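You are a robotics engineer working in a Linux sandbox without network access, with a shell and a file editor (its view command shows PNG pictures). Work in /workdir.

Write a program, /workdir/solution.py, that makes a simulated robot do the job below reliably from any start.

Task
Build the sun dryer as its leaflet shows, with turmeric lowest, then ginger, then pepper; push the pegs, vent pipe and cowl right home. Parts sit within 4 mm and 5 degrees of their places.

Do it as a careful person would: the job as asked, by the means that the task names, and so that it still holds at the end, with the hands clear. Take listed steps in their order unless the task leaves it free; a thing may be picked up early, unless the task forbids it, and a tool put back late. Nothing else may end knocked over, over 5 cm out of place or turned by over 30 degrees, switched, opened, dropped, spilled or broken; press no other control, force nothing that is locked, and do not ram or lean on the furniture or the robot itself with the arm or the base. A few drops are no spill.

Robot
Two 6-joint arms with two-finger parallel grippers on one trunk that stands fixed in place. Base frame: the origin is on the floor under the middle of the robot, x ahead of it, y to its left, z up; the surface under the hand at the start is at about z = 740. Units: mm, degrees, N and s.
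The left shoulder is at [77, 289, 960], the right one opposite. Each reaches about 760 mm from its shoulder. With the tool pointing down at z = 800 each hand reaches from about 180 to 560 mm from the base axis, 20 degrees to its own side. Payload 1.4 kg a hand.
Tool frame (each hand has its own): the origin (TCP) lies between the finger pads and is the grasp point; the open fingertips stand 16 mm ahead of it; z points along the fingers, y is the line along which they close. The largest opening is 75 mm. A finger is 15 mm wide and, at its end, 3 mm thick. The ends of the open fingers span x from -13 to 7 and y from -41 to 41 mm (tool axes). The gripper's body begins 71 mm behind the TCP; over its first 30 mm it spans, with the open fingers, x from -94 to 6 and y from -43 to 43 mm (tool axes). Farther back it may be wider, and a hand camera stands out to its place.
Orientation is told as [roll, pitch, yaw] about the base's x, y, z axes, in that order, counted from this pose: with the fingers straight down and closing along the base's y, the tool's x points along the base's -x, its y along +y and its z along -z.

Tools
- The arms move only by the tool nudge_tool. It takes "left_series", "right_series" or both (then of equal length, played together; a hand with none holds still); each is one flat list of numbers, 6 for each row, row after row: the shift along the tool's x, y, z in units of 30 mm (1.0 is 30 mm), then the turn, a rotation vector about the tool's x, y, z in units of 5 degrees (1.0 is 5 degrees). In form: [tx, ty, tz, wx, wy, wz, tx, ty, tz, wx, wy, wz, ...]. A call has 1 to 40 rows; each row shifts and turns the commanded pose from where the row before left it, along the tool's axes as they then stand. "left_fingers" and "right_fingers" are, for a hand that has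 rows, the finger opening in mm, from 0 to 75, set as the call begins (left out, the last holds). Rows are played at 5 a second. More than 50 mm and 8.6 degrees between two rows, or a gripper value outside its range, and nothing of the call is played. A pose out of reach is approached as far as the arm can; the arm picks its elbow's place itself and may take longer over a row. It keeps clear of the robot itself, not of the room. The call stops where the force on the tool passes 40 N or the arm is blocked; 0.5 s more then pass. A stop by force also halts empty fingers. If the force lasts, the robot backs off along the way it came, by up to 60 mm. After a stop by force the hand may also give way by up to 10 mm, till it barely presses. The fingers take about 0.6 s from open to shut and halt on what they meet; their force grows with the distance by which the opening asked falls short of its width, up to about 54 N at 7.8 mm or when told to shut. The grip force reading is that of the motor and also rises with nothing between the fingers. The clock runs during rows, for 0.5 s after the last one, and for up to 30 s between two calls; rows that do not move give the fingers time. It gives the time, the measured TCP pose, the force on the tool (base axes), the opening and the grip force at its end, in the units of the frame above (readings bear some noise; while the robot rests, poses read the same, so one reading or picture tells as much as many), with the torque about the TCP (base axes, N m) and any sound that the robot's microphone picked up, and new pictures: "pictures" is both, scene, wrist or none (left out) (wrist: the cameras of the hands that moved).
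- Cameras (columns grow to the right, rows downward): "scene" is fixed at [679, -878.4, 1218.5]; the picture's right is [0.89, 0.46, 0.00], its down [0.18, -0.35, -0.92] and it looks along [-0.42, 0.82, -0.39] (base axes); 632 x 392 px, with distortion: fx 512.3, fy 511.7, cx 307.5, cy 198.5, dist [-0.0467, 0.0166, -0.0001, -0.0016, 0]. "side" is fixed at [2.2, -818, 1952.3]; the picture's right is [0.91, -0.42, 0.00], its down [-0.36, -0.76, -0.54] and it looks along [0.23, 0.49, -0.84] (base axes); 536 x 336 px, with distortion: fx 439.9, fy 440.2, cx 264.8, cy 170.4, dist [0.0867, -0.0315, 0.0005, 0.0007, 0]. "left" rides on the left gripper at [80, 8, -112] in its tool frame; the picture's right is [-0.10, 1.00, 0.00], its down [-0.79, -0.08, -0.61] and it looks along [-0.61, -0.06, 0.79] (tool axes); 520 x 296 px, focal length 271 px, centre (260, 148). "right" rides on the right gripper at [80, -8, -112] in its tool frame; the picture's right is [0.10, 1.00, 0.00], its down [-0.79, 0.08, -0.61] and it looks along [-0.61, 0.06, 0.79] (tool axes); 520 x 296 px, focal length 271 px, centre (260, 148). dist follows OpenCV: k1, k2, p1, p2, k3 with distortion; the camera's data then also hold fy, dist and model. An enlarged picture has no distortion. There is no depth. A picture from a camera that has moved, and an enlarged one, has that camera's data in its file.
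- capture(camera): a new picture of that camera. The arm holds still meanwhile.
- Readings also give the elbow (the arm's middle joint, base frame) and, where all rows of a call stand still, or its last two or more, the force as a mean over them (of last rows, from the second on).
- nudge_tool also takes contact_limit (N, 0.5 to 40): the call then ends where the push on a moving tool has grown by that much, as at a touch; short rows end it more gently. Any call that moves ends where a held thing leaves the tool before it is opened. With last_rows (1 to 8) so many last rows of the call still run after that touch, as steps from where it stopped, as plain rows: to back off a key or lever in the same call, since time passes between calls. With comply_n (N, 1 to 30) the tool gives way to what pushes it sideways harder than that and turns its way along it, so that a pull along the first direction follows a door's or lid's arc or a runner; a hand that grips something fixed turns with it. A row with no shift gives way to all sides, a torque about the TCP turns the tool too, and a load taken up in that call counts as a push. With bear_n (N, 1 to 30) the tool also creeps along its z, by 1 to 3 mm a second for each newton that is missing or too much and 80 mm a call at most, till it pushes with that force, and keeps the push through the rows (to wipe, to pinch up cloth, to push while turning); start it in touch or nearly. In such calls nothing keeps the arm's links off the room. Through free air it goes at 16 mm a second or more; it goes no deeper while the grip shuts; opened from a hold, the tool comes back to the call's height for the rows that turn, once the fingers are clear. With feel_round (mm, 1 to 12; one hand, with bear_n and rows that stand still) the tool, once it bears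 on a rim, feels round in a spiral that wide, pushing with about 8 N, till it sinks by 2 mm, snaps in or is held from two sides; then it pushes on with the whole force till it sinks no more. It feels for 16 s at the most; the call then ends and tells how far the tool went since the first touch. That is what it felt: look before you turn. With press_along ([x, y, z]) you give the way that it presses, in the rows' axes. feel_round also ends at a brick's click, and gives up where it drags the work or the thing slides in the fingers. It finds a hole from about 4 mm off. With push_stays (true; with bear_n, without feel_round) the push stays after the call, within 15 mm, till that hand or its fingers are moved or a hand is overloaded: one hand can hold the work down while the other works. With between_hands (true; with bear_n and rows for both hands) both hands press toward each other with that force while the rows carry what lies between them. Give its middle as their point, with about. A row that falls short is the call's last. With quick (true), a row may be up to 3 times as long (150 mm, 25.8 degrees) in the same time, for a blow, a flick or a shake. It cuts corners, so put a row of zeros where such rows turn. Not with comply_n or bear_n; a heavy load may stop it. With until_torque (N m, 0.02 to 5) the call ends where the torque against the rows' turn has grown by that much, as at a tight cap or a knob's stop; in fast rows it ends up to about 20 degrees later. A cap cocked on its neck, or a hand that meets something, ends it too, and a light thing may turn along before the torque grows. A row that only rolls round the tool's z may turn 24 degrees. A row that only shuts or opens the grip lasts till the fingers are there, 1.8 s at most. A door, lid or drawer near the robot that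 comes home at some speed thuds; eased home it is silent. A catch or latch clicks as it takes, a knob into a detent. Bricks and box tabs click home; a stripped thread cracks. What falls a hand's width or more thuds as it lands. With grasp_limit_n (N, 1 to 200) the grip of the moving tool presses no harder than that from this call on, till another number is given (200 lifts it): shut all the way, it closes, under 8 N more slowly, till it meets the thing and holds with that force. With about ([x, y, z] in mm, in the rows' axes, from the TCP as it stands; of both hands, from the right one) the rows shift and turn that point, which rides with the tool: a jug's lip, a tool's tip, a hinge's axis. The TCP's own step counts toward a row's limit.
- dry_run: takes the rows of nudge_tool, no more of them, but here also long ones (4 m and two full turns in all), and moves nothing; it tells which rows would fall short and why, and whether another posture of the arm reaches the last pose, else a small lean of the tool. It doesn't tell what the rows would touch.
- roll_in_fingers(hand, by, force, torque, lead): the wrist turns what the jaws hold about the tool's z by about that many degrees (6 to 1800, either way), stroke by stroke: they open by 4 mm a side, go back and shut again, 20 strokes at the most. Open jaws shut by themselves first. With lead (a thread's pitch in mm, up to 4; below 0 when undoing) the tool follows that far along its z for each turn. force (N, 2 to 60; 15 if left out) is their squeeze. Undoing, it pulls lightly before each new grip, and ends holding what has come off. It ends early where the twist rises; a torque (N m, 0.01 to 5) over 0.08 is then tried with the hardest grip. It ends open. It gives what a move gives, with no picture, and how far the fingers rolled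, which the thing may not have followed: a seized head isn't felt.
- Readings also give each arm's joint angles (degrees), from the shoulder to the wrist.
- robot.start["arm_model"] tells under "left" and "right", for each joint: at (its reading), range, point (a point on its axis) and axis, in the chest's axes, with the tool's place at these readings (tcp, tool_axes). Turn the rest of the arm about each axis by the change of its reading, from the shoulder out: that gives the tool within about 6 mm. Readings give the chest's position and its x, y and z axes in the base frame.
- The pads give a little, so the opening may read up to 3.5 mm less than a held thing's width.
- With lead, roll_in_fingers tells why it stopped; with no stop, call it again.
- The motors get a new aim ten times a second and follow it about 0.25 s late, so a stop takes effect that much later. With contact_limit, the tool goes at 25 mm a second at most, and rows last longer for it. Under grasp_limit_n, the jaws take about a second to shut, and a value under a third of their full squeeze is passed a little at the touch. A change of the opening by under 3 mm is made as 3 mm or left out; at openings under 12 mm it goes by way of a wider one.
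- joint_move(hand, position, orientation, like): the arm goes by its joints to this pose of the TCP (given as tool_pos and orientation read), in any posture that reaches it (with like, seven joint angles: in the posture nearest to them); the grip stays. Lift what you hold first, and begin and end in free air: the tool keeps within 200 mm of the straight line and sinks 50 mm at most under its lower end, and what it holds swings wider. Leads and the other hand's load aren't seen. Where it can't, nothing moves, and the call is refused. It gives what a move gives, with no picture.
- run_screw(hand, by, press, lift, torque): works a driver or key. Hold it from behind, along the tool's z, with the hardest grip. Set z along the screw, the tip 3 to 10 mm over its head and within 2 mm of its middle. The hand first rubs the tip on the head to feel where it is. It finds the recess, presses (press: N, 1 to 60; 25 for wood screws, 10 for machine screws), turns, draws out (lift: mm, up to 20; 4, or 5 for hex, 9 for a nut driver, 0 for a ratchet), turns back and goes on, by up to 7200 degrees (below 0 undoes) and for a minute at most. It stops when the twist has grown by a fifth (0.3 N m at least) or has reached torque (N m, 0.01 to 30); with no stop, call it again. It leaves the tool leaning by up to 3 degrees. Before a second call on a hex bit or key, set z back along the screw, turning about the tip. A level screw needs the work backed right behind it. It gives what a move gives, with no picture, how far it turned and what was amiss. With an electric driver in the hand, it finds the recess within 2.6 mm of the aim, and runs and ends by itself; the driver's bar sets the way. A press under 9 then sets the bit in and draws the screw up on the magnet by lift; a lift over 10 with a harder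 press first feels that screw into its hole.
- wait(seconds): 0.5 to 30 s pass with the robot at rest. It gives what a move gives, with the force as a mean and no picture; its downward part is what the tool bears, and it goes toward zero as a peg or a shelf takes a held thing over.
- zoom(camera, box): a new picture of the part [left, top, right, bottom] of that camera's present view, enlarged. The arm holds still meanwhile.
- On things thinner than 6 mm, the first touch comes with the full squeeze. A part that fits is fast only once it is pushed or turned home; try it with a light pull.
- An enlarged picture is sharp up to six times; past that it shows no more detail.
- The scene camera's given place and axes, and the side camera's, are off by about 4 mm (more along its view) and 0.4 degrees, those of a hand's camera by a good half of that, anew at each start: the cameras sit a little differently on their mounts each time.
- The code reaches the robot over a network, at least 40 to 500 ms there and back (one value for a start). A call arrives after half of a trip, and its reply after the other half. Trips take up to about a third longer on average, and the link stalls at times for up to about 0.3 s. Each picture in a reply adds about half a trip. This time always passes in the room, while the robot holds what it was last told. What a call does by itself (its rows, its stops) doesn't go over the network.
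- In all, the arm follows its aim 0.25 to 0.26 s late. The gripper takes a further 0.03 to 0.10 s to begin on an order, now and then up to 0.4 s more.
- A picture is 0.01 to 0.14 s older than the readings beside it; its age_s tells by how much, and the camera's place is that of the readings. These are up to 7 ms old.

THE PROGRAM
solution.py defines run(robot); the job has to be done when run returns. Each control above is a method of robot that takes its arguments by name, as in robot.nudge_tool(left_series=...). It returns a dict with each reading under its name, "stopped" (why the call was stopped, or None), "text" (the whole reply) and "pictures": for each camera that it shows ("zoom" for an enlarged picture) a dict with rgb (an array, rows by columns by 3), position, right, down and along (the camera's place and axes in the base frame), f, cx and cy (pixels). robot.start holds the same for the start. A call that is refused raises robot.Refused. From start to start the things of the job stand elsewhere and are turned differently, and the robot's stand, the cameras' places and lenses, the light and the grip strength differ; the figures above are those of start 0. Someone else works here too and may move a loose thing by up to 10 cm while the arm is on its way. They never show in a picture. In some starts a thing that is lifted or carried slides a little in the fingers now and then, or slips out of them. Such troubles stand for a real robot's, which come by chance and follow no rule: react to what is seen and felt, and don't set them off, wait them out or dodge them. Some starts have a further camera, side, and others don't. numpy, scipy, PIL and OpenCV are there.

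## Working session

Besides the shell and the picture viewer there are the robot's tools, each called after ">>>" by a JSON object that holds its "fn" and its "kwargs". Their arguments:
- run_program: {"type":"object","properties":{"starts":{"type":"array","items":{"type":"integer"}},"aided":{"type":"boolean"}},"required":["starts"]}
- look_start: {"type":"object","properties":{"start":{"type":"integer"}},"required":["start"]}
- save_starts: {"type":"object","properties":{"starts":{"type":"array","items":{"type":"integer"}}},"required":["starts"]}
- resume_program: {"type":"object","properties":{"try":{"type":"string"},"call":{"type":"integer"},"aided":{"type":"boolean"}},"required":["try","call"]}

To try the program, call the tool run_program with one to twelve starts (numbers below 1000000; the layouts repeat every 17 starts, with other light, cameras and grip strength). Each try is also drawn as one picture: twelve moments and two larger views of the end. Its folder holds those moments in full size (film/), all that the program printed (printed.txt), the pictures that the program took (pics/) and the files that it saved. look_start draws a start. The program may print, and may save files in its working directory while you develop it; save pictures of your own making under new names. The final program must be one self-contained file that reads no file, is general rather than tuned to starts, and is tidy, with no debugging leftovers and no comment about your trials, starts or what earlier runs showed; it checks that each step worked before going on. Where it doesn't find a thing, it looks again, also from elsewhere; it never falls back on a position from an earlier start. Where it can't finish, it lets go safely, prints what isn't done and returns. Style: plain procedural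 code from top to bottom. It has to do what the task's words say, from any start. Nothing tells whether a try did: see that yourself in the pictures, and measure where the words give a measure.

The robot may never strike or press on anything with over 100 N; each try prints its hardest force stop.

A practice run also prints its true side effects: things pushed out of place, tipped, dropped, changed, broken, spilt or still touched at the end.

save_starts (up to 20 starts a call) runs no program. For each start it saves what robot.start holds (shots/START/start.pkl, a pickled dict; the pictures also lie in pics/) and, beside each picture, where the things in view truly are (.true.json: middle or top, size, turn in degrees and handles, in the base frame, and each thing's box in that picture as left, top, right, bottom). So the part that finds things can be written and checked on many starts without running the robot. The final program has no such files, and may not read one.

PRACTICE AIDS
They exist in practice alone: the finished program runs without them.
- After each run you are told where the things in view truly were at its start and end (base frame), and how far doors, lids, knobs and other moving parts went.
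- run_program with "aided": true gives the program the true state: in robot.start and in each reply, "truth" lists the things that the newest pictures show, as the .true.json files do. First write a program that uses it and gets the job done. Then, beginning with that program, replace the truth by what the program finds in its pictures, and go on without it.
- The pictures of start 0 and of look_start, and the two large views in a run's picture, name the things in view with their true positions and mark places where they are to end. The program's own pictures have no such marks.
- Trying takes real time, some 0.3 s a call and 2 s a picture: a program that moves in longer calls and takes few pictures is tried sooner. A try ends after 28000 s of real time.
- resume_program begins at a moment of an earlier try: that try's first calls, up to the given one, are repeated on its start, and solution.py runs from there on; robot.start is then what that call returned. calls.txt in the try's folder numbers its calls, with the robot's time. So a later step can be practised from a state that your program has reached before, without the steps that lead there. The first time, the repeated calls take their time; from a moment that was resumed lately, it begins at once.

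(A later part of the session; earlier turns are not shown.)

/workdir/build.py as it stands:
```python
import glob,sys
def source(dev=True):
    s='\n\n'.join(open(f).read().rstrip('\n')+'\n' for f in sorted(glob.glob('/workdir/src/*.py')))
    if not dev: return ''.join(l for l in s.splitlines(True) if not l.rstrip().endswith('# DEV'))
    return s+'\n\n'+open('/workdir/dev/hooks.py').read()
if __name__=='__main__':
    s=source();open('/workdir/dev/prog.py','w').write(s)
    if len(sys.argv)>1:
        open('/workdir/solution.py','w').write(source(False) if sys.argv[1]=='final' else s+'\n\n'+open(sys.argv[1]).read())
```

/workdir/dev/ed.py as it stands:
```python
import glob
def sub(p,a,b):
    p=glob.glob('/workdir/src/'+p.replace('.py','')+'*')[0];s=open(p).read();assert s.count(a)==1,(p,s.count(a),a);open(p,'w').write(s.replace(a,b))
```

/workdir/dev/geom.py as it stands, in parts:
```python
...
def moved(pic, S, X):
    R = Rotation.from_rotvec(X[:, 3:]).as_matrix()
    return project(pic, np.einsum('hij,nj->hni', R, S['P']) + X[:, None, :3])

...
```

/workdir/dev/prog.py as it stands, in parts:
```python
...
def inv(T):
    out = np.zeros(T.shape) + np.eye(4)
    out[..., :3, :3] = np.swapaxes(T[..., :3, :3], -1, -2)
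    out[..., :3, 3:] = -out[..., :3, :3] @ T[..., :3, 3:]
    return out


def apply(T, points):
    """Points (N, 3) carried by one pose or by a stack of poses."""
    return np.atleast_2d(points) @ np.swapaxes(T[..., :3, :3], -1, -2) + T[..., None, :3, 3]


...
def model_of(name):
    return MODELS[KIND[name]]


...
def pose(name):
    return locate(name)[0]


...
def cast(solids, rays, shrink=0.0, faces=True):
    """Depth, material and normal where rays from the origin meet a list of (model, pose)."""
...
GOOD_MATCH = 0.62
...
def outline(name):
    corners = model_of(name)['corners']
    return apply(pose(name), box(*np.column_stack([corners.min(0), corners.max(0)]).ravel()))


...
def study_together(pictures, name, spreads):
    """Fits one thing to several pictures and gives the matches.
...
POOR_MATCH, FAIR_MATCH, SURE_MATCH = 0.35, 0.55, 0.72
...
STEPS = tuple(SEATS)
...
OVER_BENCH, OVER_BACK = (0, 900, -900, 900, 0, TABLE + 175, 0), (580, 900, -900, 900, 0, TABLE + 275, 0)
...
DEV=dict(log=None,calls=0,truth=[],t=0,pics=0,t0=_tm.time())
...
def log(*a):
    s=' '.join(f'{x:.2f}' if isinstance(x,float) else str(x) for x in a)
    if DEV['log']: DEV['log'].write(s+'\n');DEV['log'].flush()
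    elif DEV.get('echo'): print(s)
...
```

>>> {"fn": "run_program", "kwargs": {"starts": [419,420,421,422,423,424]}}

```text
start 419: the program ran to its end; ended at 1029 s after 786 calls; force stops 0; side effects: none; picture: runs/071_start419/film.png
truly, at the start (base frame, mm): slate dryer base middle [445.0, -155.0, 760.0], turned -90.0 degrees; dryer side middle [506.0, -362.0, 832.0], turned -92.0 degrees; dryer side middle [504.0, -412.0, 832.0], turned 88.0 degrees; black back panel middle [502.0, -477.0, 814.0], turned -2.0 degrees; turmeric tray middle [279.0, -44.0, 749.0], turned 93.0 degrees; ginger tray middle [412.0, 96.0, 749.0], turned -100.0 degrees; pepper tray middle [259.0, 172.0, 749.0], turned 64.0 degrees; framed front pane middle [500.0, -527.0, 814.0], turned -2.0 degrees; glazed dryer roof middle [317.0, -437.0, 754.0], turned -89.0 degrees; roof peg middle [323.0, -261.0, 747.0], turned -83.0 degrees; roof peg middle [251.0, -279.0, 747.0], turned -105.0 degrees; black vent pipe middle [582.0, -106.0, 754.0], turned 130.0 degrees; vent cowl middle [595.0, 46.0, 754.0], turned -98.0 degrees; panel holder middle [503.0, -442.0, 756.0], turned -92.0 degrees
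truly, at the end (base frame, mm): slate dryer base middle [446.0, -155.0, 760.0], turned -90.0 degrees; dryer side middle [447.0, -80.0, 840.0], turned -91.0 degrees; dryer side middle [445.0, -230.0, 840.0], turned 89.0 degrees; black back panel middle [504.0, -155.0, 822.0], turned 90.0 degrees; turmeric tray middle [446.0, -154.0, 799.0], turned 89.0 degrees; ginger tray middle [446.0, -155.0, 831.0], turned -90.0 degrees; pepper tray middle [446.0, -154.0, 863.0], turned 90.0 degrees; framed front pane middle [387.0, -154.0, 822.0], turned 89.0 degrees; glazed dryer roof middle [447.0, -155.0, 899.0], turned -90.0 degrees; roof peg middle [446.0, -71.0, 904.0], turned -91.0 degrees; roof peg middle [445.0, -239.0, 904.0], turned 89.0 degrees; black vent pipe middle [447.0, -155.0, 926.0], turned 151.0 degrees; vent cowl middle [447.0, -155.0, 958.0], turned -113.0 degrees; red handwheel middle [310.0, 425.0, 748.0], turned -90.0 degrees; press spindle middle [495.0, 445.0, 785.0], turned -90.0 degrees; brass column middle [495.0, 505.0, 792.0], turned -90.0 degrees
The dryer is built.

start 420: the program ran to its end; ended at 1214 s after 860 calls; force stops 0; side effects: none; picture: runs/071_start420/film.png
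truly, at the start (base frame, mm): slate dryer base middle [421.0, -115.0, 760.0], turned -19.0 degrees; dryer side middle [521.0, -330.0, 832.0], turned -63.0 degrees; dryer side middle [543.0, -375.0, 832.0], turned 117.0 degrees; black back panel middle [573.0, -433.0, 814.0], turned 27.0 degrees; turmeric tray middle [201.0, 42.0, 749.0], turned -100.0 degrees; ginger tray middle [396.0, 99.0, 749.0], turned -83.0 degrees; pepper tray middle [225.0, 275.0, 749.0], turned 131.0 degrees; framed front pane middle [595.0, -477.0, 814.0], turned 27.0 degrees; glazed dryer roof middle [305.0, -396.0, 754.0], turned -103.0 degrees; roof peg middle [226.0, -73.0, 747.0], turned 132.0 degrees; roof peg middle [206.0, -151.0, 747.0], turned -110.0 degrees; black vent pipe middle [512.0, 140.0, 754.0], turned 126.0 degrees; vent cowl middle [574.0, 249.0, 754.0], turned 100.0 degrees; panel holder middle [557.0, -401.0, 756.0], turned -63.0 degrees; sun dryer leaflet middle [686.0, -18.0, 873.0], turned -87.0 degrees
truly, at the end (base frame, mm): slate dryer base middle [421.0, -115.0, 760.0], turned -19.0 degrees; dryer side middle [493.0, -139.0, 840.0], turned 161.0 degrees; dryer side middle [351.0, -90.0, 840.0], turned -19.0 degrees; black back panel middle [402.0, -169.0, 822.0], turned -19.0 degrees; turmeric tray middle [422.0, -114.0, 799.0], turned -19.0 degrees; ginger tray middle [421.0, -115.0, 831.0], turned -19.0 degrees; pepper tray middle [422.0, -114.0, 863.0], turned 161.0 degrees; framed front pane middle [441.0, -60.0, 822.0], turned -19.0 degrees; glazed dryer roof middle [422.0, -116.0, 899.0], turned -19.0 degrees; roof peg middle [501.0, -143.0, 904.0], turned 161.0 degrees; roof peg middle [343.0, -88.0, 904.0], turned -19.0 degrees; black vent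 pipe middle [422.0, -116.0, 926.0], turned 85.0 degrees; vent cowl middle [422.0, -116.0, 958.0], turned 51.0 degrees; press spindle middle [445.0, 495.0, 785.0], turned -90.0 degrees; red handwheel middle [260.0, 475.0, 748.0], turned -90.0 degrees; brass column middle [445.0, 555.0, 792.0], turned -90.0 degrees
The dryer is built.

start 421: the program ran to its end; ended at 1206 s after 835 calls; force stops 0; side effects: none; picture: runs/071_start421/film.png
truly, at the start (base frame, mm): slate dryer base middle [480.0, -173.0, 760.0], turned -84.0 degrees; dryer side middle [575.0, -391.0, 832.0], turned -84.0 degrees; dryer side middle [580.0, -441.0, 832.0], turned 96.0 degrees; black back panel middle [587.0, -506.0, 814.0], turned 6.0 degrees; turmeric tray middle [281.0, 64.0, 749.0], turned -27.0 degrees; ginger tray middle [457.0, 67.0, 749.0], turned -92.0 degrees; pepper tray middle [391.0, 298.0, 749.0], turned -106.0 degrees; framed front pane middle [592.0, -556.0, 814.0], turned 6.0 degrees; glazed dryer roof middle [386.0, -447.0, 754.0], turned -80.0 degrees; roof peg middle [273.0, -159.0, 747.0], turned -80.0 degrees; roof peg middle [272.0, -264.0, 747.0], turned -123.0 degrees; black vent pipe middle [565.0, 11.0, 754.0], turned -173.0 degrees; vent cowl middle [548.0, 217.0, 754.0], turned -33.0 degrees; red handwheel middle [310.0, 425.0, 748.0], turned -90.0 degrees; panel holder middle [583.0, -471.0, 756.0], turned -84.0 degrees; press spindle middle [495.0, 445.0, 785.0], turned -90.0 degrees
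truly, at the end (base frame, mm): slate dryer base middle [480.0, -173.0, 760.0], turned -84.0 degrees; dryer side middle [488.0, -248.0, 840.0], turned 96.0 degrees; dryer side middle [472.0, -99.0, 840.0], turned -84.0 degrees; black back panel middle [538.0, -167.0, 822.0], turned 96.0 degrees; turmeric tray middle [481.0, -174.0, 799.0], turned 96.0 degrees; ginger tray middle [480.0, -174.0, 831.0], turned -84.0 degrees; pepper tray middle [479.0, -173.0, 863.0], turned 96.0 degrees; framed front pane middle [422.0, -179.0, 822.0], turned 96.0 degrees; glazed dryer roof middle [480.0, -174.0, 899.0], turned -84.0 degrees; roof peg middle [471.0, -91.0, 904.0], turned -82.0 degrees; roof peg middle [489.0, -257.0, 904.0], turned 96.0 degrees; black vent pipe middle [480.0, -174.0, 926.0], turned 126.0 degrees; vent cowl middle [480.0, -174.0, 958.0], turned -101.0 degrees; red handwheel middle [310.0, 425.0, 748.0], turned -90.0 degrees; wing nut middle [315.0, 515.0, 749.0], turned -120.0 degrees; press spindle middle [495.0, 445.0, 785.0], turned -90.0 degrees
Working on the side 1: the cowl was not where it had been seen
The dryer is built.

start 422: the program ran to its end; ended at 993 s after 743 calls; force stops 0; side effects: none; picture: runs/071_start422/film.png
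truly, at the start (base frame, mm): slate dryer base middle [430.0, 8.0, 760.0], turned -93.0 degrees; dryer side middle [487.0, -222.0, 832.0], turned -86.0 degrees; dryer side middle [491.0, -272.0, 832.0], turned 94.0 degrees; black back panel middle [495.0, -336.0, 814.0], turned 4.0 degrees; turmeric tray middle [286.0, 291.0, 749.0], turned -88.0 degrees; ginger tray middle [451.0, 243.0, 749.0], turned -94.0 degrees; pepper tray middle [345.0, 448.0, 749.0], turned -11.0 degrees; framed front pane middle [498.0, -386.0, 814.0], turned 4.0 degrees; glazed dryer roof middle [304.0, -255.0, 754.0], turned -95.0 degrees; roof peg middle [274.0, 53.0, 747.0], turned 73.0 degrees; roof peg middle [233.0, -51.0, 747.0], turned -144.0 degrees; black vent pipe middle [580.0, 81.0, 754.0], turned -124.0 degrees; vent cowl middle [568.0, 331.0, 754.0], turned 169.0 degrees; panel holder middle [493.0, -302.0, 756.0], turned -86.0 degrees; sun dryer leaflet middle [737.0, 163.0, 873.0], turned -86.0 degrees
truly, at the end (base frame, mm): slate dryer base middle [430.0, 8.0, 760.0], turned -93.0 degrees; dryer side middle [434.0, 83.0, 840.0], turned -93.0 degrees; dryer side middle [426.0, -67.0, 840.0], turned 87.0 degrees; black back panel middle [488.0, 5.0, 822.0], turned 87.0 degrees; turmeric tray middle [431.0, 8.0, 799.0], turned 87.0 degrees; ginger tray middle [430.0, 9.0, 831.0], turned -93.0 degrees; pepper tray middle [430.0, 7.0, 863.0], turned -93.0 degrees; framed front pane middle [372.0, 11.0, 822.0], turned 87.0 degrees; glazed dryer roof middle [430.0, 9.0, 899.0], turned -93.0 degrees; roof peg middle [434.0, 92.0, 904.0], turned -92.0 degrees; roof peg middle [426.0, -75.0, 904.0], turned 85.0 degrees; black vent pipe middle [430.0, 9.0, 926.0], turned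 -152.0 degrees; vent cowl middle [430.0, 9.0, 958.0], turned 151.0 degrees; red handwheel middle [310.0, 625.0, 748.0], turned -90.0 degrees; press spindle middle [495.0, 645.0, 785.0], turned -90.0 degrees; press beam middle [400.0, 695.0, 750.0], turned -90.0 degrees
The dryer is built.

start 423: the program ran to its end; ended at 991 s after 727 calls; force stops 0; side effects: none; picture: runs/071_start423/film.png
truly, at the start (base frame, mm): slate dryer base middle [489.0, 2.0, 760.0], turned 91.0 degrees; dryer side middle [491.0, -190.0, 832.0], turned -81.0 degrees; dryer side middle [499.0, -240.0, 832.0], turned 99.0 degrees; black back panel middle [509.0, -304.0, 814.0], turned 9.0 degrees; turmeric tray middle [263.0, 376.0, 749.0], turned -96.0 degrees; ginger tray middle [389.0, 282.0, 749.0], turned -92.0 degrees; pepper tray middle [458.0, 486.0, 749.0], turned -31.0 degrees; framed front pane middle [517.0, -353.0, 814.0], turned 9.0 degrees; glazed dryer roof middle [312.0, -285.0, 754.0], turned -95.0 degrees; roof peg middle [291.0, -30.0, 747.0], turned 170.0 degrees; roof peg middle [283.0, 96.0, 747.0], turned -169.0 degrees; black vent pipe middle [511.0, 269.0, 754.0], turned -151.0 degrees; vent cowl middle [496.0, 346.0, 754.0], turned -120.0 degrees; panel holder middle [504.0, -269.0, 756.0], turned -81.0 degrees
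truly, at the end (base frame, mm): slate dryer base middle [490.0, 2.0, 760.0], turned 91.0 degrees; dryer side middle [492.0, -73.0, 840.0], turned 91.0 degrees; dryer side middle [488.0, 77.0, 840.0], turned -89.0 degrees; black back panel middle [548.0, 3.0, 822.0], turned 91.0 degrees; turmeric tray middle [490.0, 2.0, 799.0], turned 91.0 degrees; ginger tray middle [490.0, 2.0, 831.0], turned -89.0 degrees; pepper tray middle [490.0, 3.0, 863.0], turned -89.0 degrees; framed front pane middle [432.0, 0.0, 822.0], turned 91.0 degrees; glazed dryer roof middle [490.0, 2.0, 899.0], turned -89.0 degrees; roof peg middle [488.0, 85.0, 904.0], turned -89.0 degrees; roof peg middle [491.0, -82.0, 904.0], turned 91.0 degrees; black vent pipe middle [490.0, 2.0, 926.0], turned -178.0 degrees; vent cowl middle [490.0, 2.0, 958.0], turned 166.0 degrees; red handwheel middle [310.0, 625.0, 748.0], turned -90.0 degrees; press spindle middle [495.0, 645.0, 785.0], turned -90.0 degrees
The dryer is built.

start 424: the program ran to its end; ended at 2447 s after 1310 calls; force stops 0; side effects: none; picture: runs/071_start424/film.png
truly, at the start (base frame, mm): slate dryer base middle [398.0, -25.0, 760.0], turned -86.0 degrees; dryer side middle [613.0, -235.0, 832.0], turned -121.0 degrees; dryer side middle [587.0, -277.0, 832.0], turned 59.0 degrees; black back panel middle [553.0, -333.0, 814.0], turned -31.0 degrees; turmeric tray middle [257.0, 357.0, 749.0], turned 179.0 degrees; ginger tray middle [279.0, 203.0, 749.0], turned -110.0 degrees; pepper tray middle [484.0, 405.0, 749.0], turned 175.0 degrees; framed front pane middle [527.0, -376.0, 814.0], turned -31.0 degrees; glazed dryer roof middle [309.0, -331.0, 754.0], turned 87.0 degrees; roof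 peg middle [220.0, -18.0, 747.0], turned -6.0 degrees; roof peg middle [167.0, -204.0, 747.0], turned 87.0 degrees; black vent pipe middle [534.0, 81.0, 754.0], turned 60.0 degrees; vent cowl middle [508.0, 258.0, 754.0], turned -141.0 degrees; panel holder middle [571.0, -303.0, 756.0], turned -121.0 degrees; sun dryer leaflet middle [690.0, 101.0, 873.0], turned -91.0 degrees
truly, at the end (base frame, mm): slate dryer base middle [398.0, -25.0, 760.0], turned -86.0 degrees; dryer side middle [403.0, -100.0, 840.0], turned 94.0 degrees; dryer side middle [392.0, 49.0, 840.0], turned -86.0 degrees; black back panel middle [456.0, -23.0, 822.0], turned 94.0 degrees; turmeric tray middle [397.0, -26.0, 799.0], turned 94.0 degrees; ginger tray middle [398.0, -26.0, 831.0], turned 94.0 degrees; pepper tray middle [398.0, -25.0, 863.0], turned 94.0 degrees; framed front pane middle [340.0, -30.0, 822.0], turned 94.0 degrees; glazed dryer roof middle [399.0, -26.0, 899.0], turned 94.0 degrees; roof peg middle [404.0, -109.0, 904.0], turned 93.0 degrees; roof peg middle [392.0, 58.0, 904.0], turned -86.0 degrees; black vent pipe middle [399.0, -26.0, 926.0], turned 153.0 degrees; vent cowl middle [399.0, -26.0, 958.0], turned -138.0 degrees; press spindle middle [445.0, 595.0, 785.0], turned -90.0 degrees; red handwheel middle [260.0, 575.0, 748.0], turned -90.0 degrees; brass column middle [445.0, 655.0, 792.0], turned -90.0 degrees
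Working on the side 1: the peg 2 was not where it had been seen
Working on the side 1: the peg 2 was not where it had been seen
Working on the side 1: the peg 2 was not where it had been seen
Working on the side 1: the peg 2 was not where it had been seen
Working on the side 1: the peg 2 was not where it had been seen
Working on the turmeric: the turmeric slipped out of the fingers
The dryer is built.
```

```bash
cd /workdir; ls runs/071_start424/pics | grep png | sort -n | head -150 | sed 's/.png//;s/_left/L/;s/_right/R/;s/_zoom/z/;s/_scene/S/' | tr '\n' ' '
```

```text
000L 000R 000S 000_side 006S 010L 012L 016L 019L 023L 026L 029L 036R 038R 041R 043R 047R 050R 053R 060S 061L 062z 063z 067S 071L 074L 077L 080L 084L 086L 089L 094R 097R 099R 102R 105R 108R 110R 114R 116R 118R 122R 127S 128R 129z 130z 133S 135L 137L 139L 142L 145L 147L 150L 154R 157R 159R 162R 164R 167R 169R 175R 177R 179R 181R 186S 187R 188z 189z 192z 193z 201z 202z 204z 205z 211S 212R 213z 214z 218z 219z 223z 224z 226S 227R 228z 229z 232z 233z 237S 240L 242L 244L 246L 249L 252L 254L 259R 261R 264R 267R 269R 271R 273R 277R 282R 284R 288R 293S 294R 295z 296z 299S 301L 303L 305L 307L 310L 312L 315L 320R 322R 324R 326R 328R 331R 333R 336R 339R 341R 346R 352S 353R 354z 355z 359z 360z 364S 366L 368L 371L 373L 375L 377L 379L 386R 388R 391R 394R 397R 
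```

```bash
cd /workdir; python3 - <<'E'
from PIL import Image, ImageDraw
import glob
d='runs/071_start424/pics/'
ns=['060','061','062','063','127','128','129','130','186','187','188','189','226','227','228','229','232','233','293','294','295','296','359','360']
W,H,C=380,230,4
S=Image.new('RGB',(W*C,H*6))
for i,n in enumerate(ns):
    f=glob.glob(d+n+'_*.png')[0];im=Image.open(f).convert('RGB');im.thumbnail((W,H));ImageDraw.Draw(im).text((2,2),f.split('/')[-1],fill=(255,255,0));S.paste(im,(W*(i%C),H*(i//C)))
S.save('/tmp/x.png')
E
```

```text
(no output)
```

View /tmp/x.png

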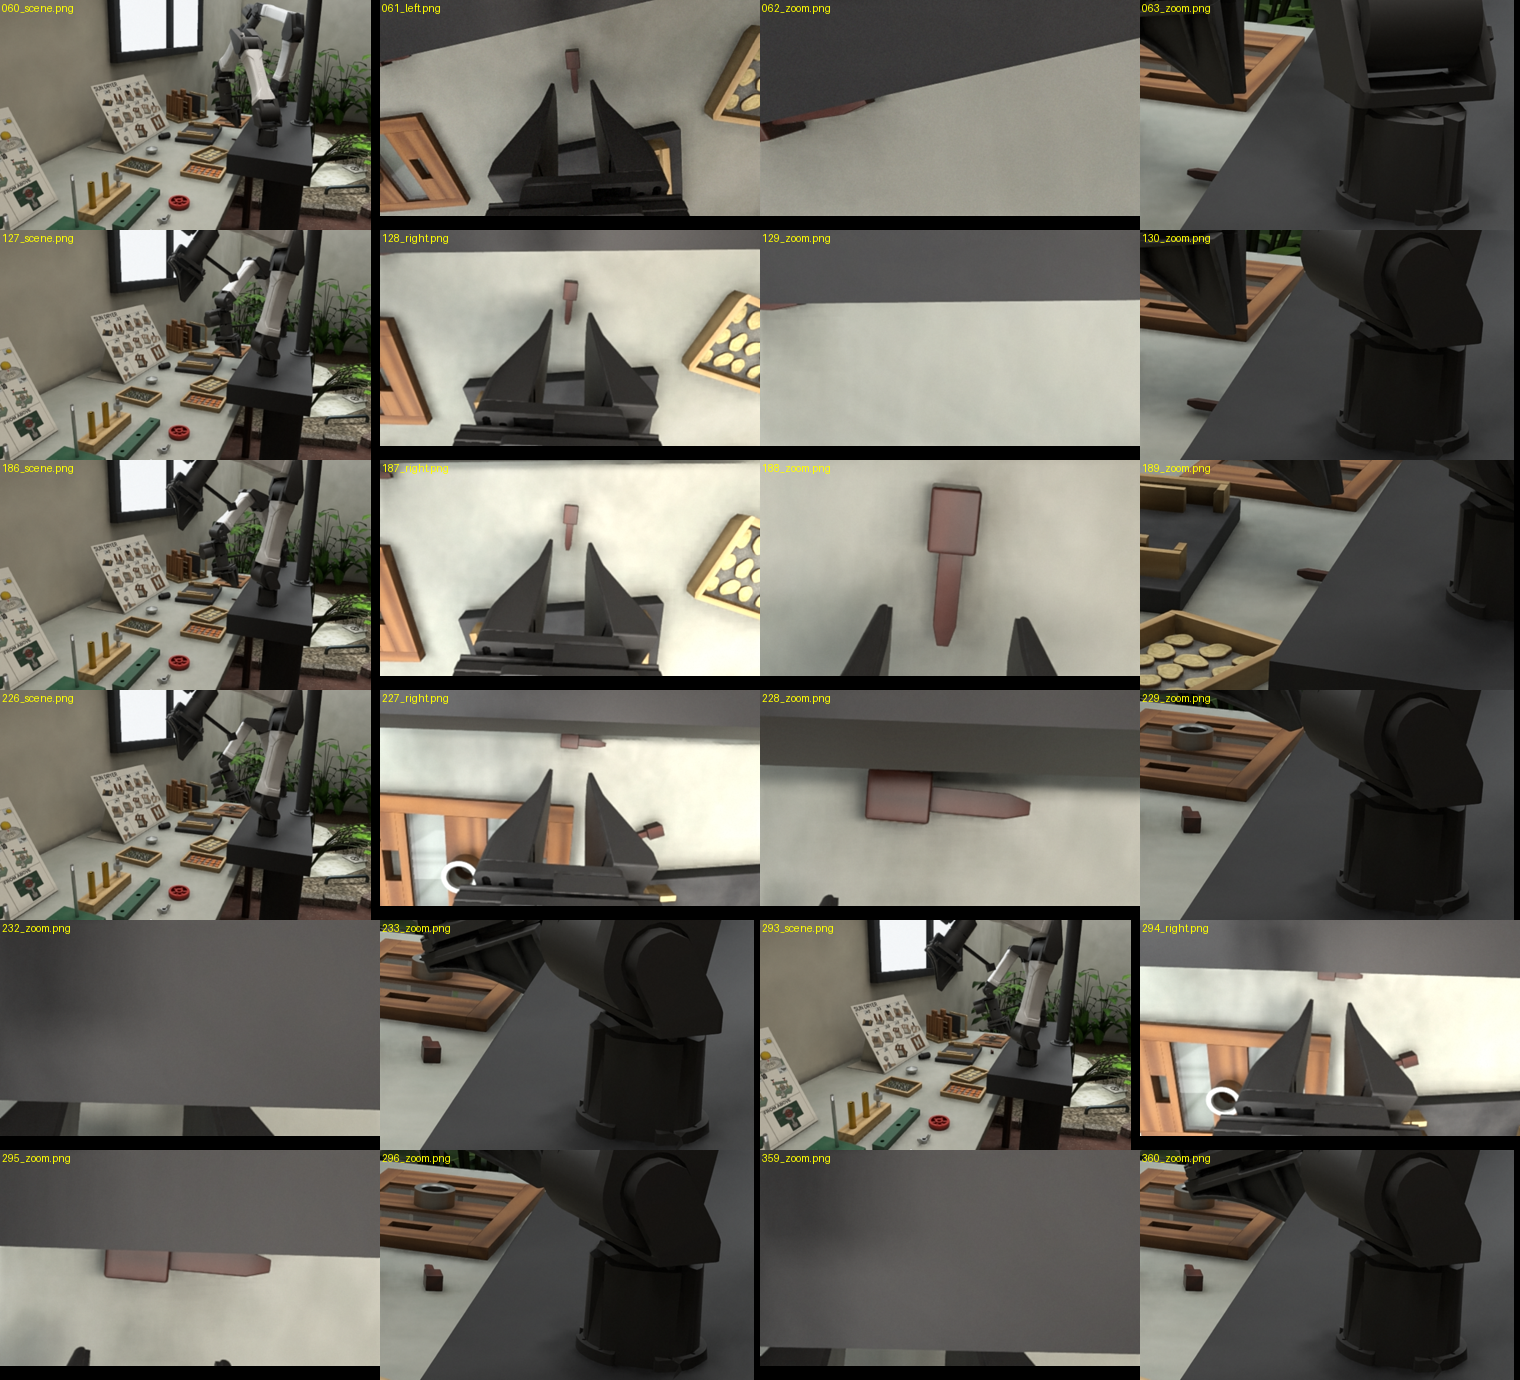

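```bash
cd /workdir; sed -n 1,242p src/40_vision.py
```

```text
# ---------------------------------------------------------------- fitting models to pictures

LIGHT_AND_HUE = np.array([[0.33, 0.34, 0.33], [1.0, 0.0, -1.0]], np.float32).T
HAND_MODELS = {}
LEAST_WORTH = 12  # edge samples of full contrast that a fit needs


def make_picture(camera, data):
    """A picture without distortion, with the state of the arms when it was taken."""
    rgb = np.ascontiguousarray(data['rgb'])
    if 'dist' in data:
        K = np.array([[data['f'], 0, data['cx'] - 0.5], [0, data['fy'], data['cy'] - 0.5], [0, 0, 1]])
        square = K.copy()
        square[1, 1] = data['f']
        rgb = cv2.undistort(rgb, K, np.asarray(data['dist'], float), None, square)
    return dict(camera=camera, eye='eye ' + camera, rgb=rgb, f=data['f'], cx=data['cx'], cy=data['cy'],
                size=rgb.shape[1::-1], state=dict(W['state']))


def layer(picture, key):
    """Filtered versions of a picture; only those of the last one used are kept."""
    if W.get('layers', {}).get('of') is not picture:
        smooth = cv2.GaussianBlur(picture['rgb'].astype(np.float32), (0, 0), 0.6)
        W['layers'] = {'of': picture, 'smooth': smooth, 'log': np.log(smooth + 20)}
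    layers = W['layers']
    if key not in layers:
        blurred = cv2.GaussianBlur(layers['log'] @ LIGHT_AND_HUE, (0, 0), key)
        slopes = np.dstack([cv2.Sobel(blurred, -1, 1, 0), cv2.Sobel(blurred, -1, 0, 1)]) * (key + 0.4) * 0.31
        layers[key] = slopes
    return layers[key]


def sample(image, uv, method=cv2.INTER_LINEAR, border=cv2.BORDER_CONSTANT):
    uv = uv.astype(np.float32)
    return cv2.remap(image, uv[..., 0], uv[..., 1], method, borderMode=border)


def project(lens, points):
    return points[..., :2] / np.maximum(points[..., 2:], 1) * lens['f'] + (lens['cx'] - 0.5, lens['cy'] - 0.5)


def rays_through(lens, uv):
    return np.column_stack([(uv - (lens['cx'] - 0.5, lens['cy'] - 0.5)) / lens['f'], np.ones(len(uv))])


def within(lens, uv, margin):
    return (uv > margin).all(-1) & (uv < np.subtract(lens['size'], margin + 1)).all(-1)


def cast(solids, rays, shrink=0.0, faces=True):
    """Depth, material and normal where rays from the origin meet a list of (model, pose)."""
    depth, material, normal = np.full(len(rays), np.inf), np.zeros(len(rays), int), np.zeros((len(rays), 3))
    unit = rays / np.linalg.norm(rays, axis=1)[:, None]
    for model, T in solids:
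        middle = apply(T, model['middle'])[0]
        near = np.flatnonzero(middle @ middle - np.maximum(unit @ middle, 0) ** 2 < model['radius'] ** 2)
        if not len(near):
            continue
        normals = model['planes'][:, :3] @ T[:3, :3].T
        heights = (normals @ T[:3, 3] - model['planes'][:, 3] - shrink).astype(np.float32)
        slopes = rays[near].astype(np.float32) @ normals.T.astype(np.float32) + np.float32(1e-12)
        cuts = heights / slopes
        entries = np.where(slopes < 0, cuts, -np.inf)
        entry = np.maximum.reduceat(entries, model['first'], 1)
        entry[(entry > np.minimum.reduceat(np.where(slopes > 0, cuts, np.inf), model['first'], 1)) | (entry <= 0)] = np.inf
        solid, hit = entry.argmin(1), entry.min(1)
        first = hit < depth[near]
        depth[near[first]] = hit[first]
        if faces:
            material[near[first]] = model['materials'][solid[first]]
            normal[near[first]] = normals[np.where(model['owner'] == solid[first, None], entries[first], -np.inf).argmax(1)]
    return depth, material, normal


def stage(camera, leave_out=()):
    """All that may hide something from a camera, in the camera's frame."""
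    to_camera = inv(pose('eye ' + camera))
    solids = [(model_of(name), to_camera @ pose(name)) for name in W['things'] if name not in leave_out]
    balls = []
    for hand in HANDS:
        gap = round(W['state'][hand]['gap'])
        if gap not in HAND_MODELS:
            HAND_MODELS[gap] = hand_model(gap)
        solids.append((HAND_MODELS[gap], to_camera @ pose(hand)))
        if hand != camera:
            centres, radii = arm_balls(hand, true_joints(hand))
            balls.append(np.column_stack([apply(to_camera, centres), radii]))
    return dict(solids=solids, balls=np.vstack(balls), up=to_camera[:3, 2], to_camera=to_camera)


def behind_balls(points, balls):
    distance = np.linalg.norm(points, axis=1)
    along = np.clip(points @ balls[:, :3].T / distance[:, None], 0, distance[:, None])
    return ((balls[:, :3] ** 2).sum(1) - 2 * along * (points @ balls[:, :3].T) / distance[:, None] + along ** 2
            < balls[:, 3] ** 2).any(1)


def in_sight(points, solids, balls):
    depth = cast(solids, points / points[:, 2:], 0.04, False)[0]
    return (depth > points[:, 2] - 0.02) & ~behind_balls(points, balls)


def subset(samples, keep):
    return {key: values[keep] for key, values in samples.items()}


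def edge_samples(lens, model, T, scene, count=450):
    """Points along those edges of a model that should show, with the step in colour expected across them."""
    corners = apply(T, model['corners'])
    edges = model['edges'][(corners[model['edges'], 2] > 15).all(1)]
    a, b = project(lens, corners[edges[:, 0]]), project(lens, corners[edges[:, 1]])
    length = np.linalg.norm(b - a, axis=1)
    pitch = np.clip(np.minimum(length, 500).sum() / count / 3, 2.5, 9)
    number = np.where(length > 1, np.clip(np.round(length / pitch), 1, 150), 0).astype(int)
    edge = np.repeat(np.arange(len(edges)), number)
    part = ((np.arange(len(edge)) - np.repeat(np.cumsum(number) - number, number) + 0.5) / number[edge])[:, None]
    points = model['corners'][edges[edge, 0]] * (1 - part) + model['corners'][edges[edge, 1]] * part
    direction = (b - a)[edge] / length[edge, None]
    samples = dict(point=points, uv=project(lens, apply(T, points)), normal=direction[:, ::-1] * (-1, 1),
                   weight=np.minimum(length[edge] / number[edge] / min(pitch, 4), 1))
    samples = subset(samples, within(lens, samples['uv'], 3))
    solids = scene['solids'] + [(model, T)]
    samples = subset(samples, in_sight(apply(T, samples['point']), solids, scene['balls']))
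    sides = []
    for offset in (-0.8, 0.8):
        rays = rays_through(lens, samples['uv'] + offset * samples['normal'])
        depth, material, normal = cast(solids, rays)
        normal[np.isinf(depth)] = scene['up']
        light = 0.55 + 0.45 * np.maximum(normal @ scene['up'], -0.2)
        sides.append((rays * np.minimum(depth, 1e4)[:, None], material, normal, LOG_COLOURS[material] + np.log(light)[:, None]))
    (point0, material0, normal0, colour0), (point1, material1, normal1, colour1) = sides
    samples['shiny'] = np.isin(material0, MIRRORING) & np.isin(material1, MIRRORING)
    samples['step'] = np.where(samples['shiny'][:, None], 0.3, colour1 - colour0)
    gap = np.abs(((point1 - point0) * normal0).sum(1))
    samples['worth'] = samples['weight'] * np.clip(np.linalg.norm(samples['step'], axis=1), 0.1, 0.6) / 0.6
    return subset(samples, (material0 != material1) | ((normal0 * normal1).sum(1) < 0.9) | (gap > 4))


def sample_slopes(lens, samples, T):
    """How far each sample moves across its edge (px) for a twist of the model."""
    points, normal = apply(T, samples['point']), samples['normal']
    g = lens['f'] / points[:, 2:] * np.column_stack([normal, -(normal * points[:, :2]).sum(1) / points[:, 2]]) @ T[:3, :3]
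    return np.hstack([g, np.cross(samples['point'], g)])


def nearby_edges(picture, samples, reach):
    """For each sample, the offsets of the picture's edges across it and how well each suits the expected step."""
    offsets = np.arange(-reach - 1, reach + 1.01, 0.5)
    across = samples['uv'][:, None] + offsets[:, None] * samples['normal'][:, None]
    along = (samples['normal'][:, ::-1] * (1, -1))[:, None]
    colours = sum(sample(layer(picture, 'smooth'), across + k * along, cv2.INTER_CUBIC, cv2.BORDER_REPLICATE)
                  for k in (-1.3, 0, 1.3)) / 3
    steps = colours[:, 2:] - colours[:, :-2]
    size = np.linalg.norm(steps, axis=2)
    before, here, after = size[:, :-2], size[:, 1:-1], size[:, 2:]
    place = offsets[2:-2] + 0.25 * (before - after) / np.minimum(before - 2 * here + after, -1e-6)
    steps = (steps / (colours[:, 1:-1] + 20))[:, 1:-1]
    strength, expected = np.linalg.norm(steps, axis=2), np.linalg.norm(samples['step'], axis=1)[:, None]
    cosine = (steps * samples['step'][:, None]).sum(2) / (strength * expected + 1e-6)
    sure = np.clip(expected / 0.5, 0, 1) * ~samples['shiny'][:, None]
    suits = strength ** 2 / (strength ** 2 + (0.03 + 0.06 * sure) ** 2) * (1 - 0.85 * sure * (1 - np.clip(0.3 + cosine, 0, 1)))
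    suits *= (here > before) & (here >= after)
    best = np.argsort(-suits, 1)[:, :4]
    return np.take_along_axis(place, best, 1), np.take_along_axis(suits, best, 1)


def agreement(picture, samples, poses, blur):
    """How well the picture's slopes, blurred, agree with the samples, for each of many poses."""
    slopes = sample(layer(picture, blur), project(picture, apply(poses, samples['point'])))
    expected = samples['step'] @ LIGHT_AND_HUE
    expected /= np.linalg.norm(expected, axis=1)[:, None] + 0.1
    expected = np.hstack([expected * samples['normal'][:, :1], expected * samples['normal'][:, 1:]]).astype(np.float32)
    steps = np.einsum('hnc,nc->hn', slopes, expected) / 0.3
    return np.tanh(np.where(samples['shiny'], 4 * np.abs(steps), steps)) @ samples['worth'] / samples['worth'].sum()


def search_poses(picture, samples, T, cov):
    """A few poses within the covariance that suit the picture, found from coarse to fine."""
    samples = subset(samples, RNG.permutation(len(samples['uv']))[:200])
    J = sample_slopes(picture, samples, T)
    metric, info = J.T @ J / len(J), np.linalg.inv(cov)
    width = np.sqrt(np.trace(metric @ cov))
    tries = RNG.standard_normal((int(np.clip(60 * width, 300, 1500)), 6)) @ np.linalg.cholesky(cov).T
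    tries[0] = 0
    for blur in [b for b in (8, 8, 5, 5, 3, 3, 2, 2, 1.2, 1.2) if b < max(0.6 * width, 1.3)]:
        score = agreement(picture, samples, T @ from_twist(tries), blur) - 0.004 * ((tries @ info) * tries).sum(1)
        tries, best = tries[np.argsort(-score)[:200]], []
        while len(tries) and len(best) < 15:
            best.append(tries[0])
            tries = tries[(((tries - best[-1]) @ metric) * (tries - best[-1])).sum(1) > blur ** 2 / 2]
        best = np.array(best)
        steps = RNG.standard_normal((300, 6)) @ np.linalg.cholesky(np.linalg.inv(info + 4 * metric / blur ** 2)).T
        tries = np.vstack([best, best[(len(best) * RNG.random(300) ** 2).astype(int)] + steps])
    return T @ from_twist(best[:2])


def refine(picture, samples, T, expected, cov, widths):
    """Moves a pose until its edges lie on the picture's. Gives the pose, the share that matches and the normal equations."""
    samples = dict(samples, uv=project(picture, apply(T, samples['point'])))
    place, suits = nearby_edges(picture, samples, int(2 * widths[0] + 1))
    J, prior, x = sample_slopes(picture, samples, T), np.linalg.inv(cov), np.zeros(6)
    home = prior @ to_twist(inv(T) @ expected)
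    for width in widths:
        share = suits * np.exp(-0.5 * ((place - (J @ x)[:, None]) / width) ** 2)
        total = share.sum(1)
        weight = samples['weight'] * total / (total + 0.15) / max(width, 1.0) ** 2
        info, pull = (J.T * weight) @ J, J.T @ (weight * (share * place).sum(1) / (total + 1e-12))
        x = np.linalg.solve(info + prior, pull + home)
    match = np.minimum(share.max(1) / 0.5, 1) @ samples['worth'] / samples['worth'].sum()
    return dict(pose=T @ from_twist(x), match=match, info=info, pull=pull - info @ x, worth=samples['worth'].sum())


def fit_model(picture, model, T, cov, scene):
    """The best fit of a model near a pose in the camera, or None where too little of it shows."""
    samples = edge_samples(picture, model, T, scene)
    if samples['worth'].sum() < LEAST_WORTH:
        return None
    J = sample_slopes(picture, samples, T)
    width = np.sqrt(np.trace(J.T @ J @ cov) / len(J))
    starts = [T] + (list(search_poses(picture, samples, T, cov)) if width > 1.5 else [])
    fits = [refine(picture, samples, start, T, cov, (1.6, 1.4, 1.2, 1.0, 0.9, 0.8)) for start in starts]
    fit = max(fits, key=lambda f: f['match'])
    if np.abs(J @ to_twist(inv(T) @ fit['pose'])).max() > 2.5:
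        samples = edge_samples(picture, model, fit['pose'], scene)
        if samples['worth'].sum() < LEAST_WORTH:
            return None
    return dict(refine(picture, samples, fit['pose'], T, cov, (1.0, 0.8, 0.7, 0.7, 0.7)), width=width)


def fit_thing(picture, name):
    T, G = relative(name, picture['eye'])
    cov = G @ W['P'] @ G.T + without_spin(name, spread(0.25, 0.05))
    return fit_model(picture, model_of(name), T, cov, stage(picture['camera'], [name]))


def accept(picture, name, fit):
    """Hands a fit to the filter, allowing for the errors of the model itself."""
    T = fit['pose']
    sight = T[:3, :3].T @ T[:3, 3]
    floor = spread(0.15, 0.07)
    floor[:3, :3] += np.outer(sight, sight) * (0.15 / model_of(name)['radius']) ** 2
    fuse(name, picture['eye'], T, fit['info'], fit['pull'], floor)
```

```bash
cd /workdir; grep -n "shelf" src/30_filter.py src/10_frames.py; for d in runs/06[35]_* runs/05[46]_*; do n=$(grep -c "was not where" $d/printed.txt); [ $n -gt 0 ] && echo "$d L$(( ${d##*start} % 17 )) $(grep 'was not where' $d/printed.txt | sed 's/.*: the //;s/ was not.*//' | tr '\n' ',')"; done; sed -n 1486,1496p runs/065_start509/log.txt | cut -c1-140;  sed -n 1744,1754p runs/065_start509/log.txt | cut -c1-140
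```

```text
src/30_filter.py:53:    put('shelf', None, SHELF, spread((7, 4, 1), (0.1, 0.1, 0.3)))
runs/063_start345 L5 roof,base,
runs/065_start509 L16 pipe,pipe,
runs/054_start314 L8 peg 1,
runs/054_start316 L10 turmeric,
runs/054_start319 L13 holder,
runs/054_start322 L16 pepper,pepper,
runs/056_start323 L0 back,
runs/056_start329 L6 turmeric,
runs/056_start335 L12 ginger,
      fit left f271 peg 1 m0.93 n26 w0.2 d0.1mm 0.1deg
      fit left f271 peg 2 m0.97 n38 w0.2 d0.1mm 0.0deg
  ODD pipe [0.35]
  [322] 546s zoom camera=left box=[235, 122, 322, 171]
    snap 322
      fit left f1620 pipe m0.36 n146 w1.0 d0.6mm 0.6deg
      fit left f1620 pipe m0.37 n146 w13.2 d4.3mm 1.7deg
  place pipe [0.36] (np.float64(7.134651363880433e-15), np.float64(0.0))
      fit left f1620 pipe m0.38 n168 w5.8 d10.8mm 0.5deg
      fit left f1620 pipe m0.49 n127 w5.8 d7.1mm 1.5deg
SETBACK side 1 the pipe was not where it had been seen 
      fit left f271 peg 2 m0.94 n38 w0.2 d0.1mm 0.0deg
      fit left f271 pipe m0.53 n41 w0.1 d0.2mm 0.0deg
  ODD pipe [0.53]
  [375] 686s zoom camera=left box=[236, 123, 323, 173]
    snap 375
      fit left f1605 pipe m0.62 n143 w0.9 d1.4mm 0.4deg
      fit left f1605 pipe m0.60 n144 w13.2 d8.4mm 1.5deg
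  place pipe [0.62] (np.float64(5.750116511501333e-14), np.float64(0.0))
      fit left f1605 pipe m0.43 n169 w5.7 d8.6mm 4.6deg
      fit left f1605 pipe m0.63 n141 w5.6 d5.2mm 1.5deg
SETBACK side 1 the pipe was not where it had been seen 
```

```bash
cd /workdir/dev; python3 - <<'E'
from ed import sub
sub('45_looking','''def find_view(''','''def behind_shelf(picture, name):
    """Whether the shelf, whose edge is known to some mm only, may hide much of a thing in a picture."""
    to_camera = inv(pose(picture['eye']))
    points = apply(to_camera, outline(name))
    depth = cast([(model_of('shelf'), to_camera @ pose('shelf'))], points / points[:, 2:], -7, False)[0]
    return (depth < points[:, 2]).mean() > 0.4


def find_view(''')
sub('80_skills','''    matches = study_together(pictures, name, spreads)
    log('  place',''','''    matches = study_together(pictures, name, spreads)
    if max(matches, default=1) < GOOD_MATCH:
        log('  poor', name, np.round(matches, 2), [behind_shelf(picture, name) for picture in pictures])  # DEV
        pictures = [picture for picture in pictures if not behind_shelf(picture, name)]
        matches = study_together(pictures, name, spreads)
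    log('  place',''')
sub('80_skills','''    W['things'] = [other for other in W['things'] if other != name]


def check_place''','''    W['things'] = [other for other in W['things'] if other != name]
    W['lost'].append(name)


def check_place''')
sub('80_skills','''    """Makes sure, as far as the scene camera and a hand's camera show them, that the other things have not been moved."""
    matches = {name: [] for name in W['things'] if name != leave_out}''','''    """Makes sure, as far as the scene camera and a hand's camera show them, that the other things have not been moved.

    A thing that has been lost and found twice is hard to make out from afar; it is left to the surveys and the close looks."""
    matches = {name: [] for name in W['things'] if name != leave_out}''')
sub('80_skills','''        if name not in ('shelf', 'leaflet') and W['nodes'][name]['parent'] is None and max(matches[name], default=1) < FAIR_MATCH:
''','''        watched = name not in ('shelf', 'leaflet') and W['nodes'][name]['parent'] is None and W['lost'].count(name) < 2
        if watched and max(matches[name], default=1) < FAIR_MATCH:
''')
sub('90_job',"unseen=[OVER_BENCH, OVER_BACK], homes={}","unseen=[OVER_BENCH, OVER_BACK], lost=[], homes={}")
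E
cd ..; cat > dev/x424.py <<'E'
_adv=advance
def advance(name):
    W["done"].update(STEPS)
E
python3 build.py dev/x424.py; python3 dev/lint.py
```

```text
unused top ['run']
2376 lines; longest 138
```

>>> {"fn": "run_program", "kwargs": {"starts": [424], "aided": true}}

```text
start 424: the program ran to its end; ended at 310 s after 169 calls; force stops 0; side effects: none; picture: runs/072_start424/film.png
truly, at the start (base frame, mm): slate dryer base middle [398.0, -25.0, 760.0], turned -86.0 degrees; dryer side middle [613.0, -235.0, 832.0], turned -121.0 degrees; dryer side middle [587.0, -277.0, 832.0], turned 59.0 degrees; black back panel middle [553.0, -333.0, 814.0], turned -31.0 degrees; turmeric tray middle [257.0, 357.0, 749.0], turned 179.0 degrees; ginger tray middle [279.0, 203.0, 749.0], turned -110.0 degrees; pepper tray middle [484.0, 405.0, 749.0], turned 175.0 degrees; framed front pane middle [527.0, -376.0, 814.0], turned -31.0 degrees; glazed dryer roof middle [309.0, -331.0, 754.0], turned 87.0 degrees; roof peg middle [220.0, -18.0, 747.0], turned -6.0 degrees; roof peg middle [167.0, -204.0, 747.0], turned 87.0 degrees; black vent pipe middle [534.0, 81.0, 754.0], turned 60.0 degrees; vent cowl middle [508.0, 258.0, 754.0], turned -141.0 degrees; panel holder middle [571.0, -303.0, 756.0], turned -121.0 degrees; sun dryer leaflet middle [690.0, 101.0, 873.0], turned -91.0 degrees
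truly, at the end (base frame, mm): slate dryer base middle [398.0, -25.0, 760.0], turned -86.0 degrees; dryer side middle [613.0, -235.0, 832.0], turned -121.0 degrees; dryer side middle [587.0, -277.0, 832.0], turned 59.0 degrees; black back panel middle [553.0, -333.0, 814.0], turned -31.0 degrees; turmeric tray middle [257.0, 357.0, 749.0], turned 179.0 degrees; ginger tray middle [279.0, 203.0, 749.0], turned -110.0 degrees; pepper tray middle [484.0, 405.0, 749.0], turned 175.0 degrees; framed front pane middle [527.0, -376.0, 814.0], turned -31.0 degrees; glazed dryer roof middle [309.0, -331.0, 754.0], turned 87.0 degrees; roof peg middle [303.0, 478.0, 747.0], turned 137.0 degrees; roof peg middle [263.0, 19.0, 747.0], turned 80.0 degrees; black vent pipe middle [497.0, -458.0, 754.0], turned -32.0 degrees; vent cowl middle [508.0, 258.0, 754.0], turned -141.0 degrees; press spindle middle [445.0, 595.0, 785.0], turned -90.0 degrees; red handwheel middle [260.0, 575.0, 748.0], turned -90.0 degrees; brass column middle [445.0, 655.0, 792.0], turned -90.0 degrees
The dryer is built.
setbacks 0 cpu 36
```

```bash
cd /workdir; d=$(ls -d runs/*_start424 | tail -1); grep -n "PLAN\|poor\|place \|truth peg\|before grip\|grip peg\|SETBACK\|fit.*shelf\|still shelf\|ODD" $d/log.txt | cut -c1-150 | tail -48
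```

```text
365:      fit scene f512 shelf m0.71 n224 w4.2 d7.3mm 0.8deg
366:      fit left f271 shelf m0.99 n118 w1.0 d4.0mm 0.5deg
367:      fit right f271 shelf m0.95 n104 w0.9 d4.0mm 0.3deg
368:      fit left f271 shelf m1.00 n75 w0.7 d0.8mm 0.1deg
369:   still shelf 4 0.91
371:PLAN peg 1 left 35.81 None [  -8.      0.     14.33   -0.   -170.01   -0.  ]
379:      fit scene f512 shelf m0.67 n226 w0.4 d1.5mm 0.1deg
394:      fit left f271 shelf m1.00 n21 w2.8 d1.8mm 0.1deg
405:  place peg 1 [0.85 0.98] (np.float64(0.3430446875625015), np.float64(0.20752629864033317))
406:    truth peg 1 in base [ 18.25 177.2    7.05] est [ 18.35 176.91   7.07] yaw -6.00 est -6.30 tilt 0 [740.0, 754.0] [47.0, 14.0, 14.0]
420:  place peg 1 [0.93 0.98] (np.float64(0.19914060747061083), np.float64(0.18010774748213398))
429:  before grip [ 0.07 -0.09  0.42  0.06 -0.1  -0.17]
439:  grip peg 1 [0.94 0.93] slid [ 0.    0.12 -0.09  0.18  0.25  0.01]
450:  grip peg 1 [0.78 0.97] slid [-1.09  0.12  1.84  0.38 -0.1   0.06]
460:      fit scene f512 shelf m0.67 n225 w0.3 d1.0mm 0.1deg
473:      fit left f271 shelf m0.95 n37 w1.3 d0.4mm 0.0deg
481:  grip peg 1 [0.79 0.94] slid [-0.56  0.2   1.58  0.62 -0.4   0.21]
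483:    truth peg 1 in base [507.11  62.92  50.15] est [508.12  61.69  50.99] yaw 137.00 est 136.50 tilt 1 [784.0, 799.0] [47.0, 14.0, 14.0]
503:  grip peg 1 [0.89 0.96] slid [-0.81  0.24  1.8   0.67 -0.28  0.21]
516:    truth peg 1 in base [508.03  62.84   6.2 ] est [509.34  61.65   6.29] yaw 137.00 est 136.70 tilt 0 [740.0, 754.0] [47.0, 14.0, 14.0]
517:PLAN peg 2 right 64.71 None [  -9.     -7.35   20.19 -116.41 -116.41  -20.53]
531:      fit scene f512 shelf m0.67 n225 w0.3 d0.7mm 0.1deg
547:      fit right f271 shelf m1.00 n32 w4.8 d1.1mm 0.2deg
558:  place peg 2 [0.69] (np.float64(0.17756232228314228), np.float64(0.03238893522013824))
559:    truth peg 2 in base [-163.89  241.94    7.5 ] est [-163.42  242.98    7.51] yaw 87.00 est 86.40 tilt 0 [740.0, 754.0] [47.0, 14.0, 14.0]
569:  place peg 2 [] (np.float64(8.90369725932381e-16), np.float64(0.0))
577:  before grip [-0.96  0.31 -0.22 -0.16 -0.31 -0.3 ]
587:  grip peg 2 [0.95 0.83] slid [-0.49  0.19  0.26  1.7   1.95 -0.81]
596:  grip peg 2 [0.9  0.92] slid [-0.53  0.31  0.4   2.26  1.75 -0.47]
604:      fit scene f512 shelf m0.67 n225 w0.3 d0.6mm 0.1deg
626:  grip peg 2 [0.95 0.92] slid [-0.27  0.3  -0.01  2.46  1.77 -0.33]
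628:    truth peg 2 in base [ 52.62 131.86  50.04] est [ 53.21 131.51  50.5 ] yaw 80.00 est 80.50 tilt 3 [783.0, 798.0] [47.0, 14.0, 14.0]
644:  grip peg 2 [0.89 0.88] slid [-0.62  0.38  0.34  2.3   1.89 -0.3 ]
658:    truth peg 2 in base [ 52.52 131.91   7.15] est [ 53.3  132.07   7.11] yaw 80.00 est 80.20 tilt 0 [740.0, 754.0] [47.0, 14.0, 14.0]
659:PLAN pipe right 21.96 None [   7.37    0.     45.16   -0.   -125.01   -0.  ]
669:      fit scene f512 shelf m0.67 n225 w0.3 d0.5mm 0.1deg
704:  place pipe [0.8  0.69] (np.float64(0.7704015214861699), np.float64(0.0959924388168244))
723:  place pipe [0.66 0.72] (np.float64(0.2738204909514604), np.float64(0.12254697440690773))
729:  before grip [-0.8  -0.11  0.22  0.07 -0.17  0.29]
776:      fit scene f512 shelf m0.68 n225 w0.3 d0.4mm 0.1deg
```

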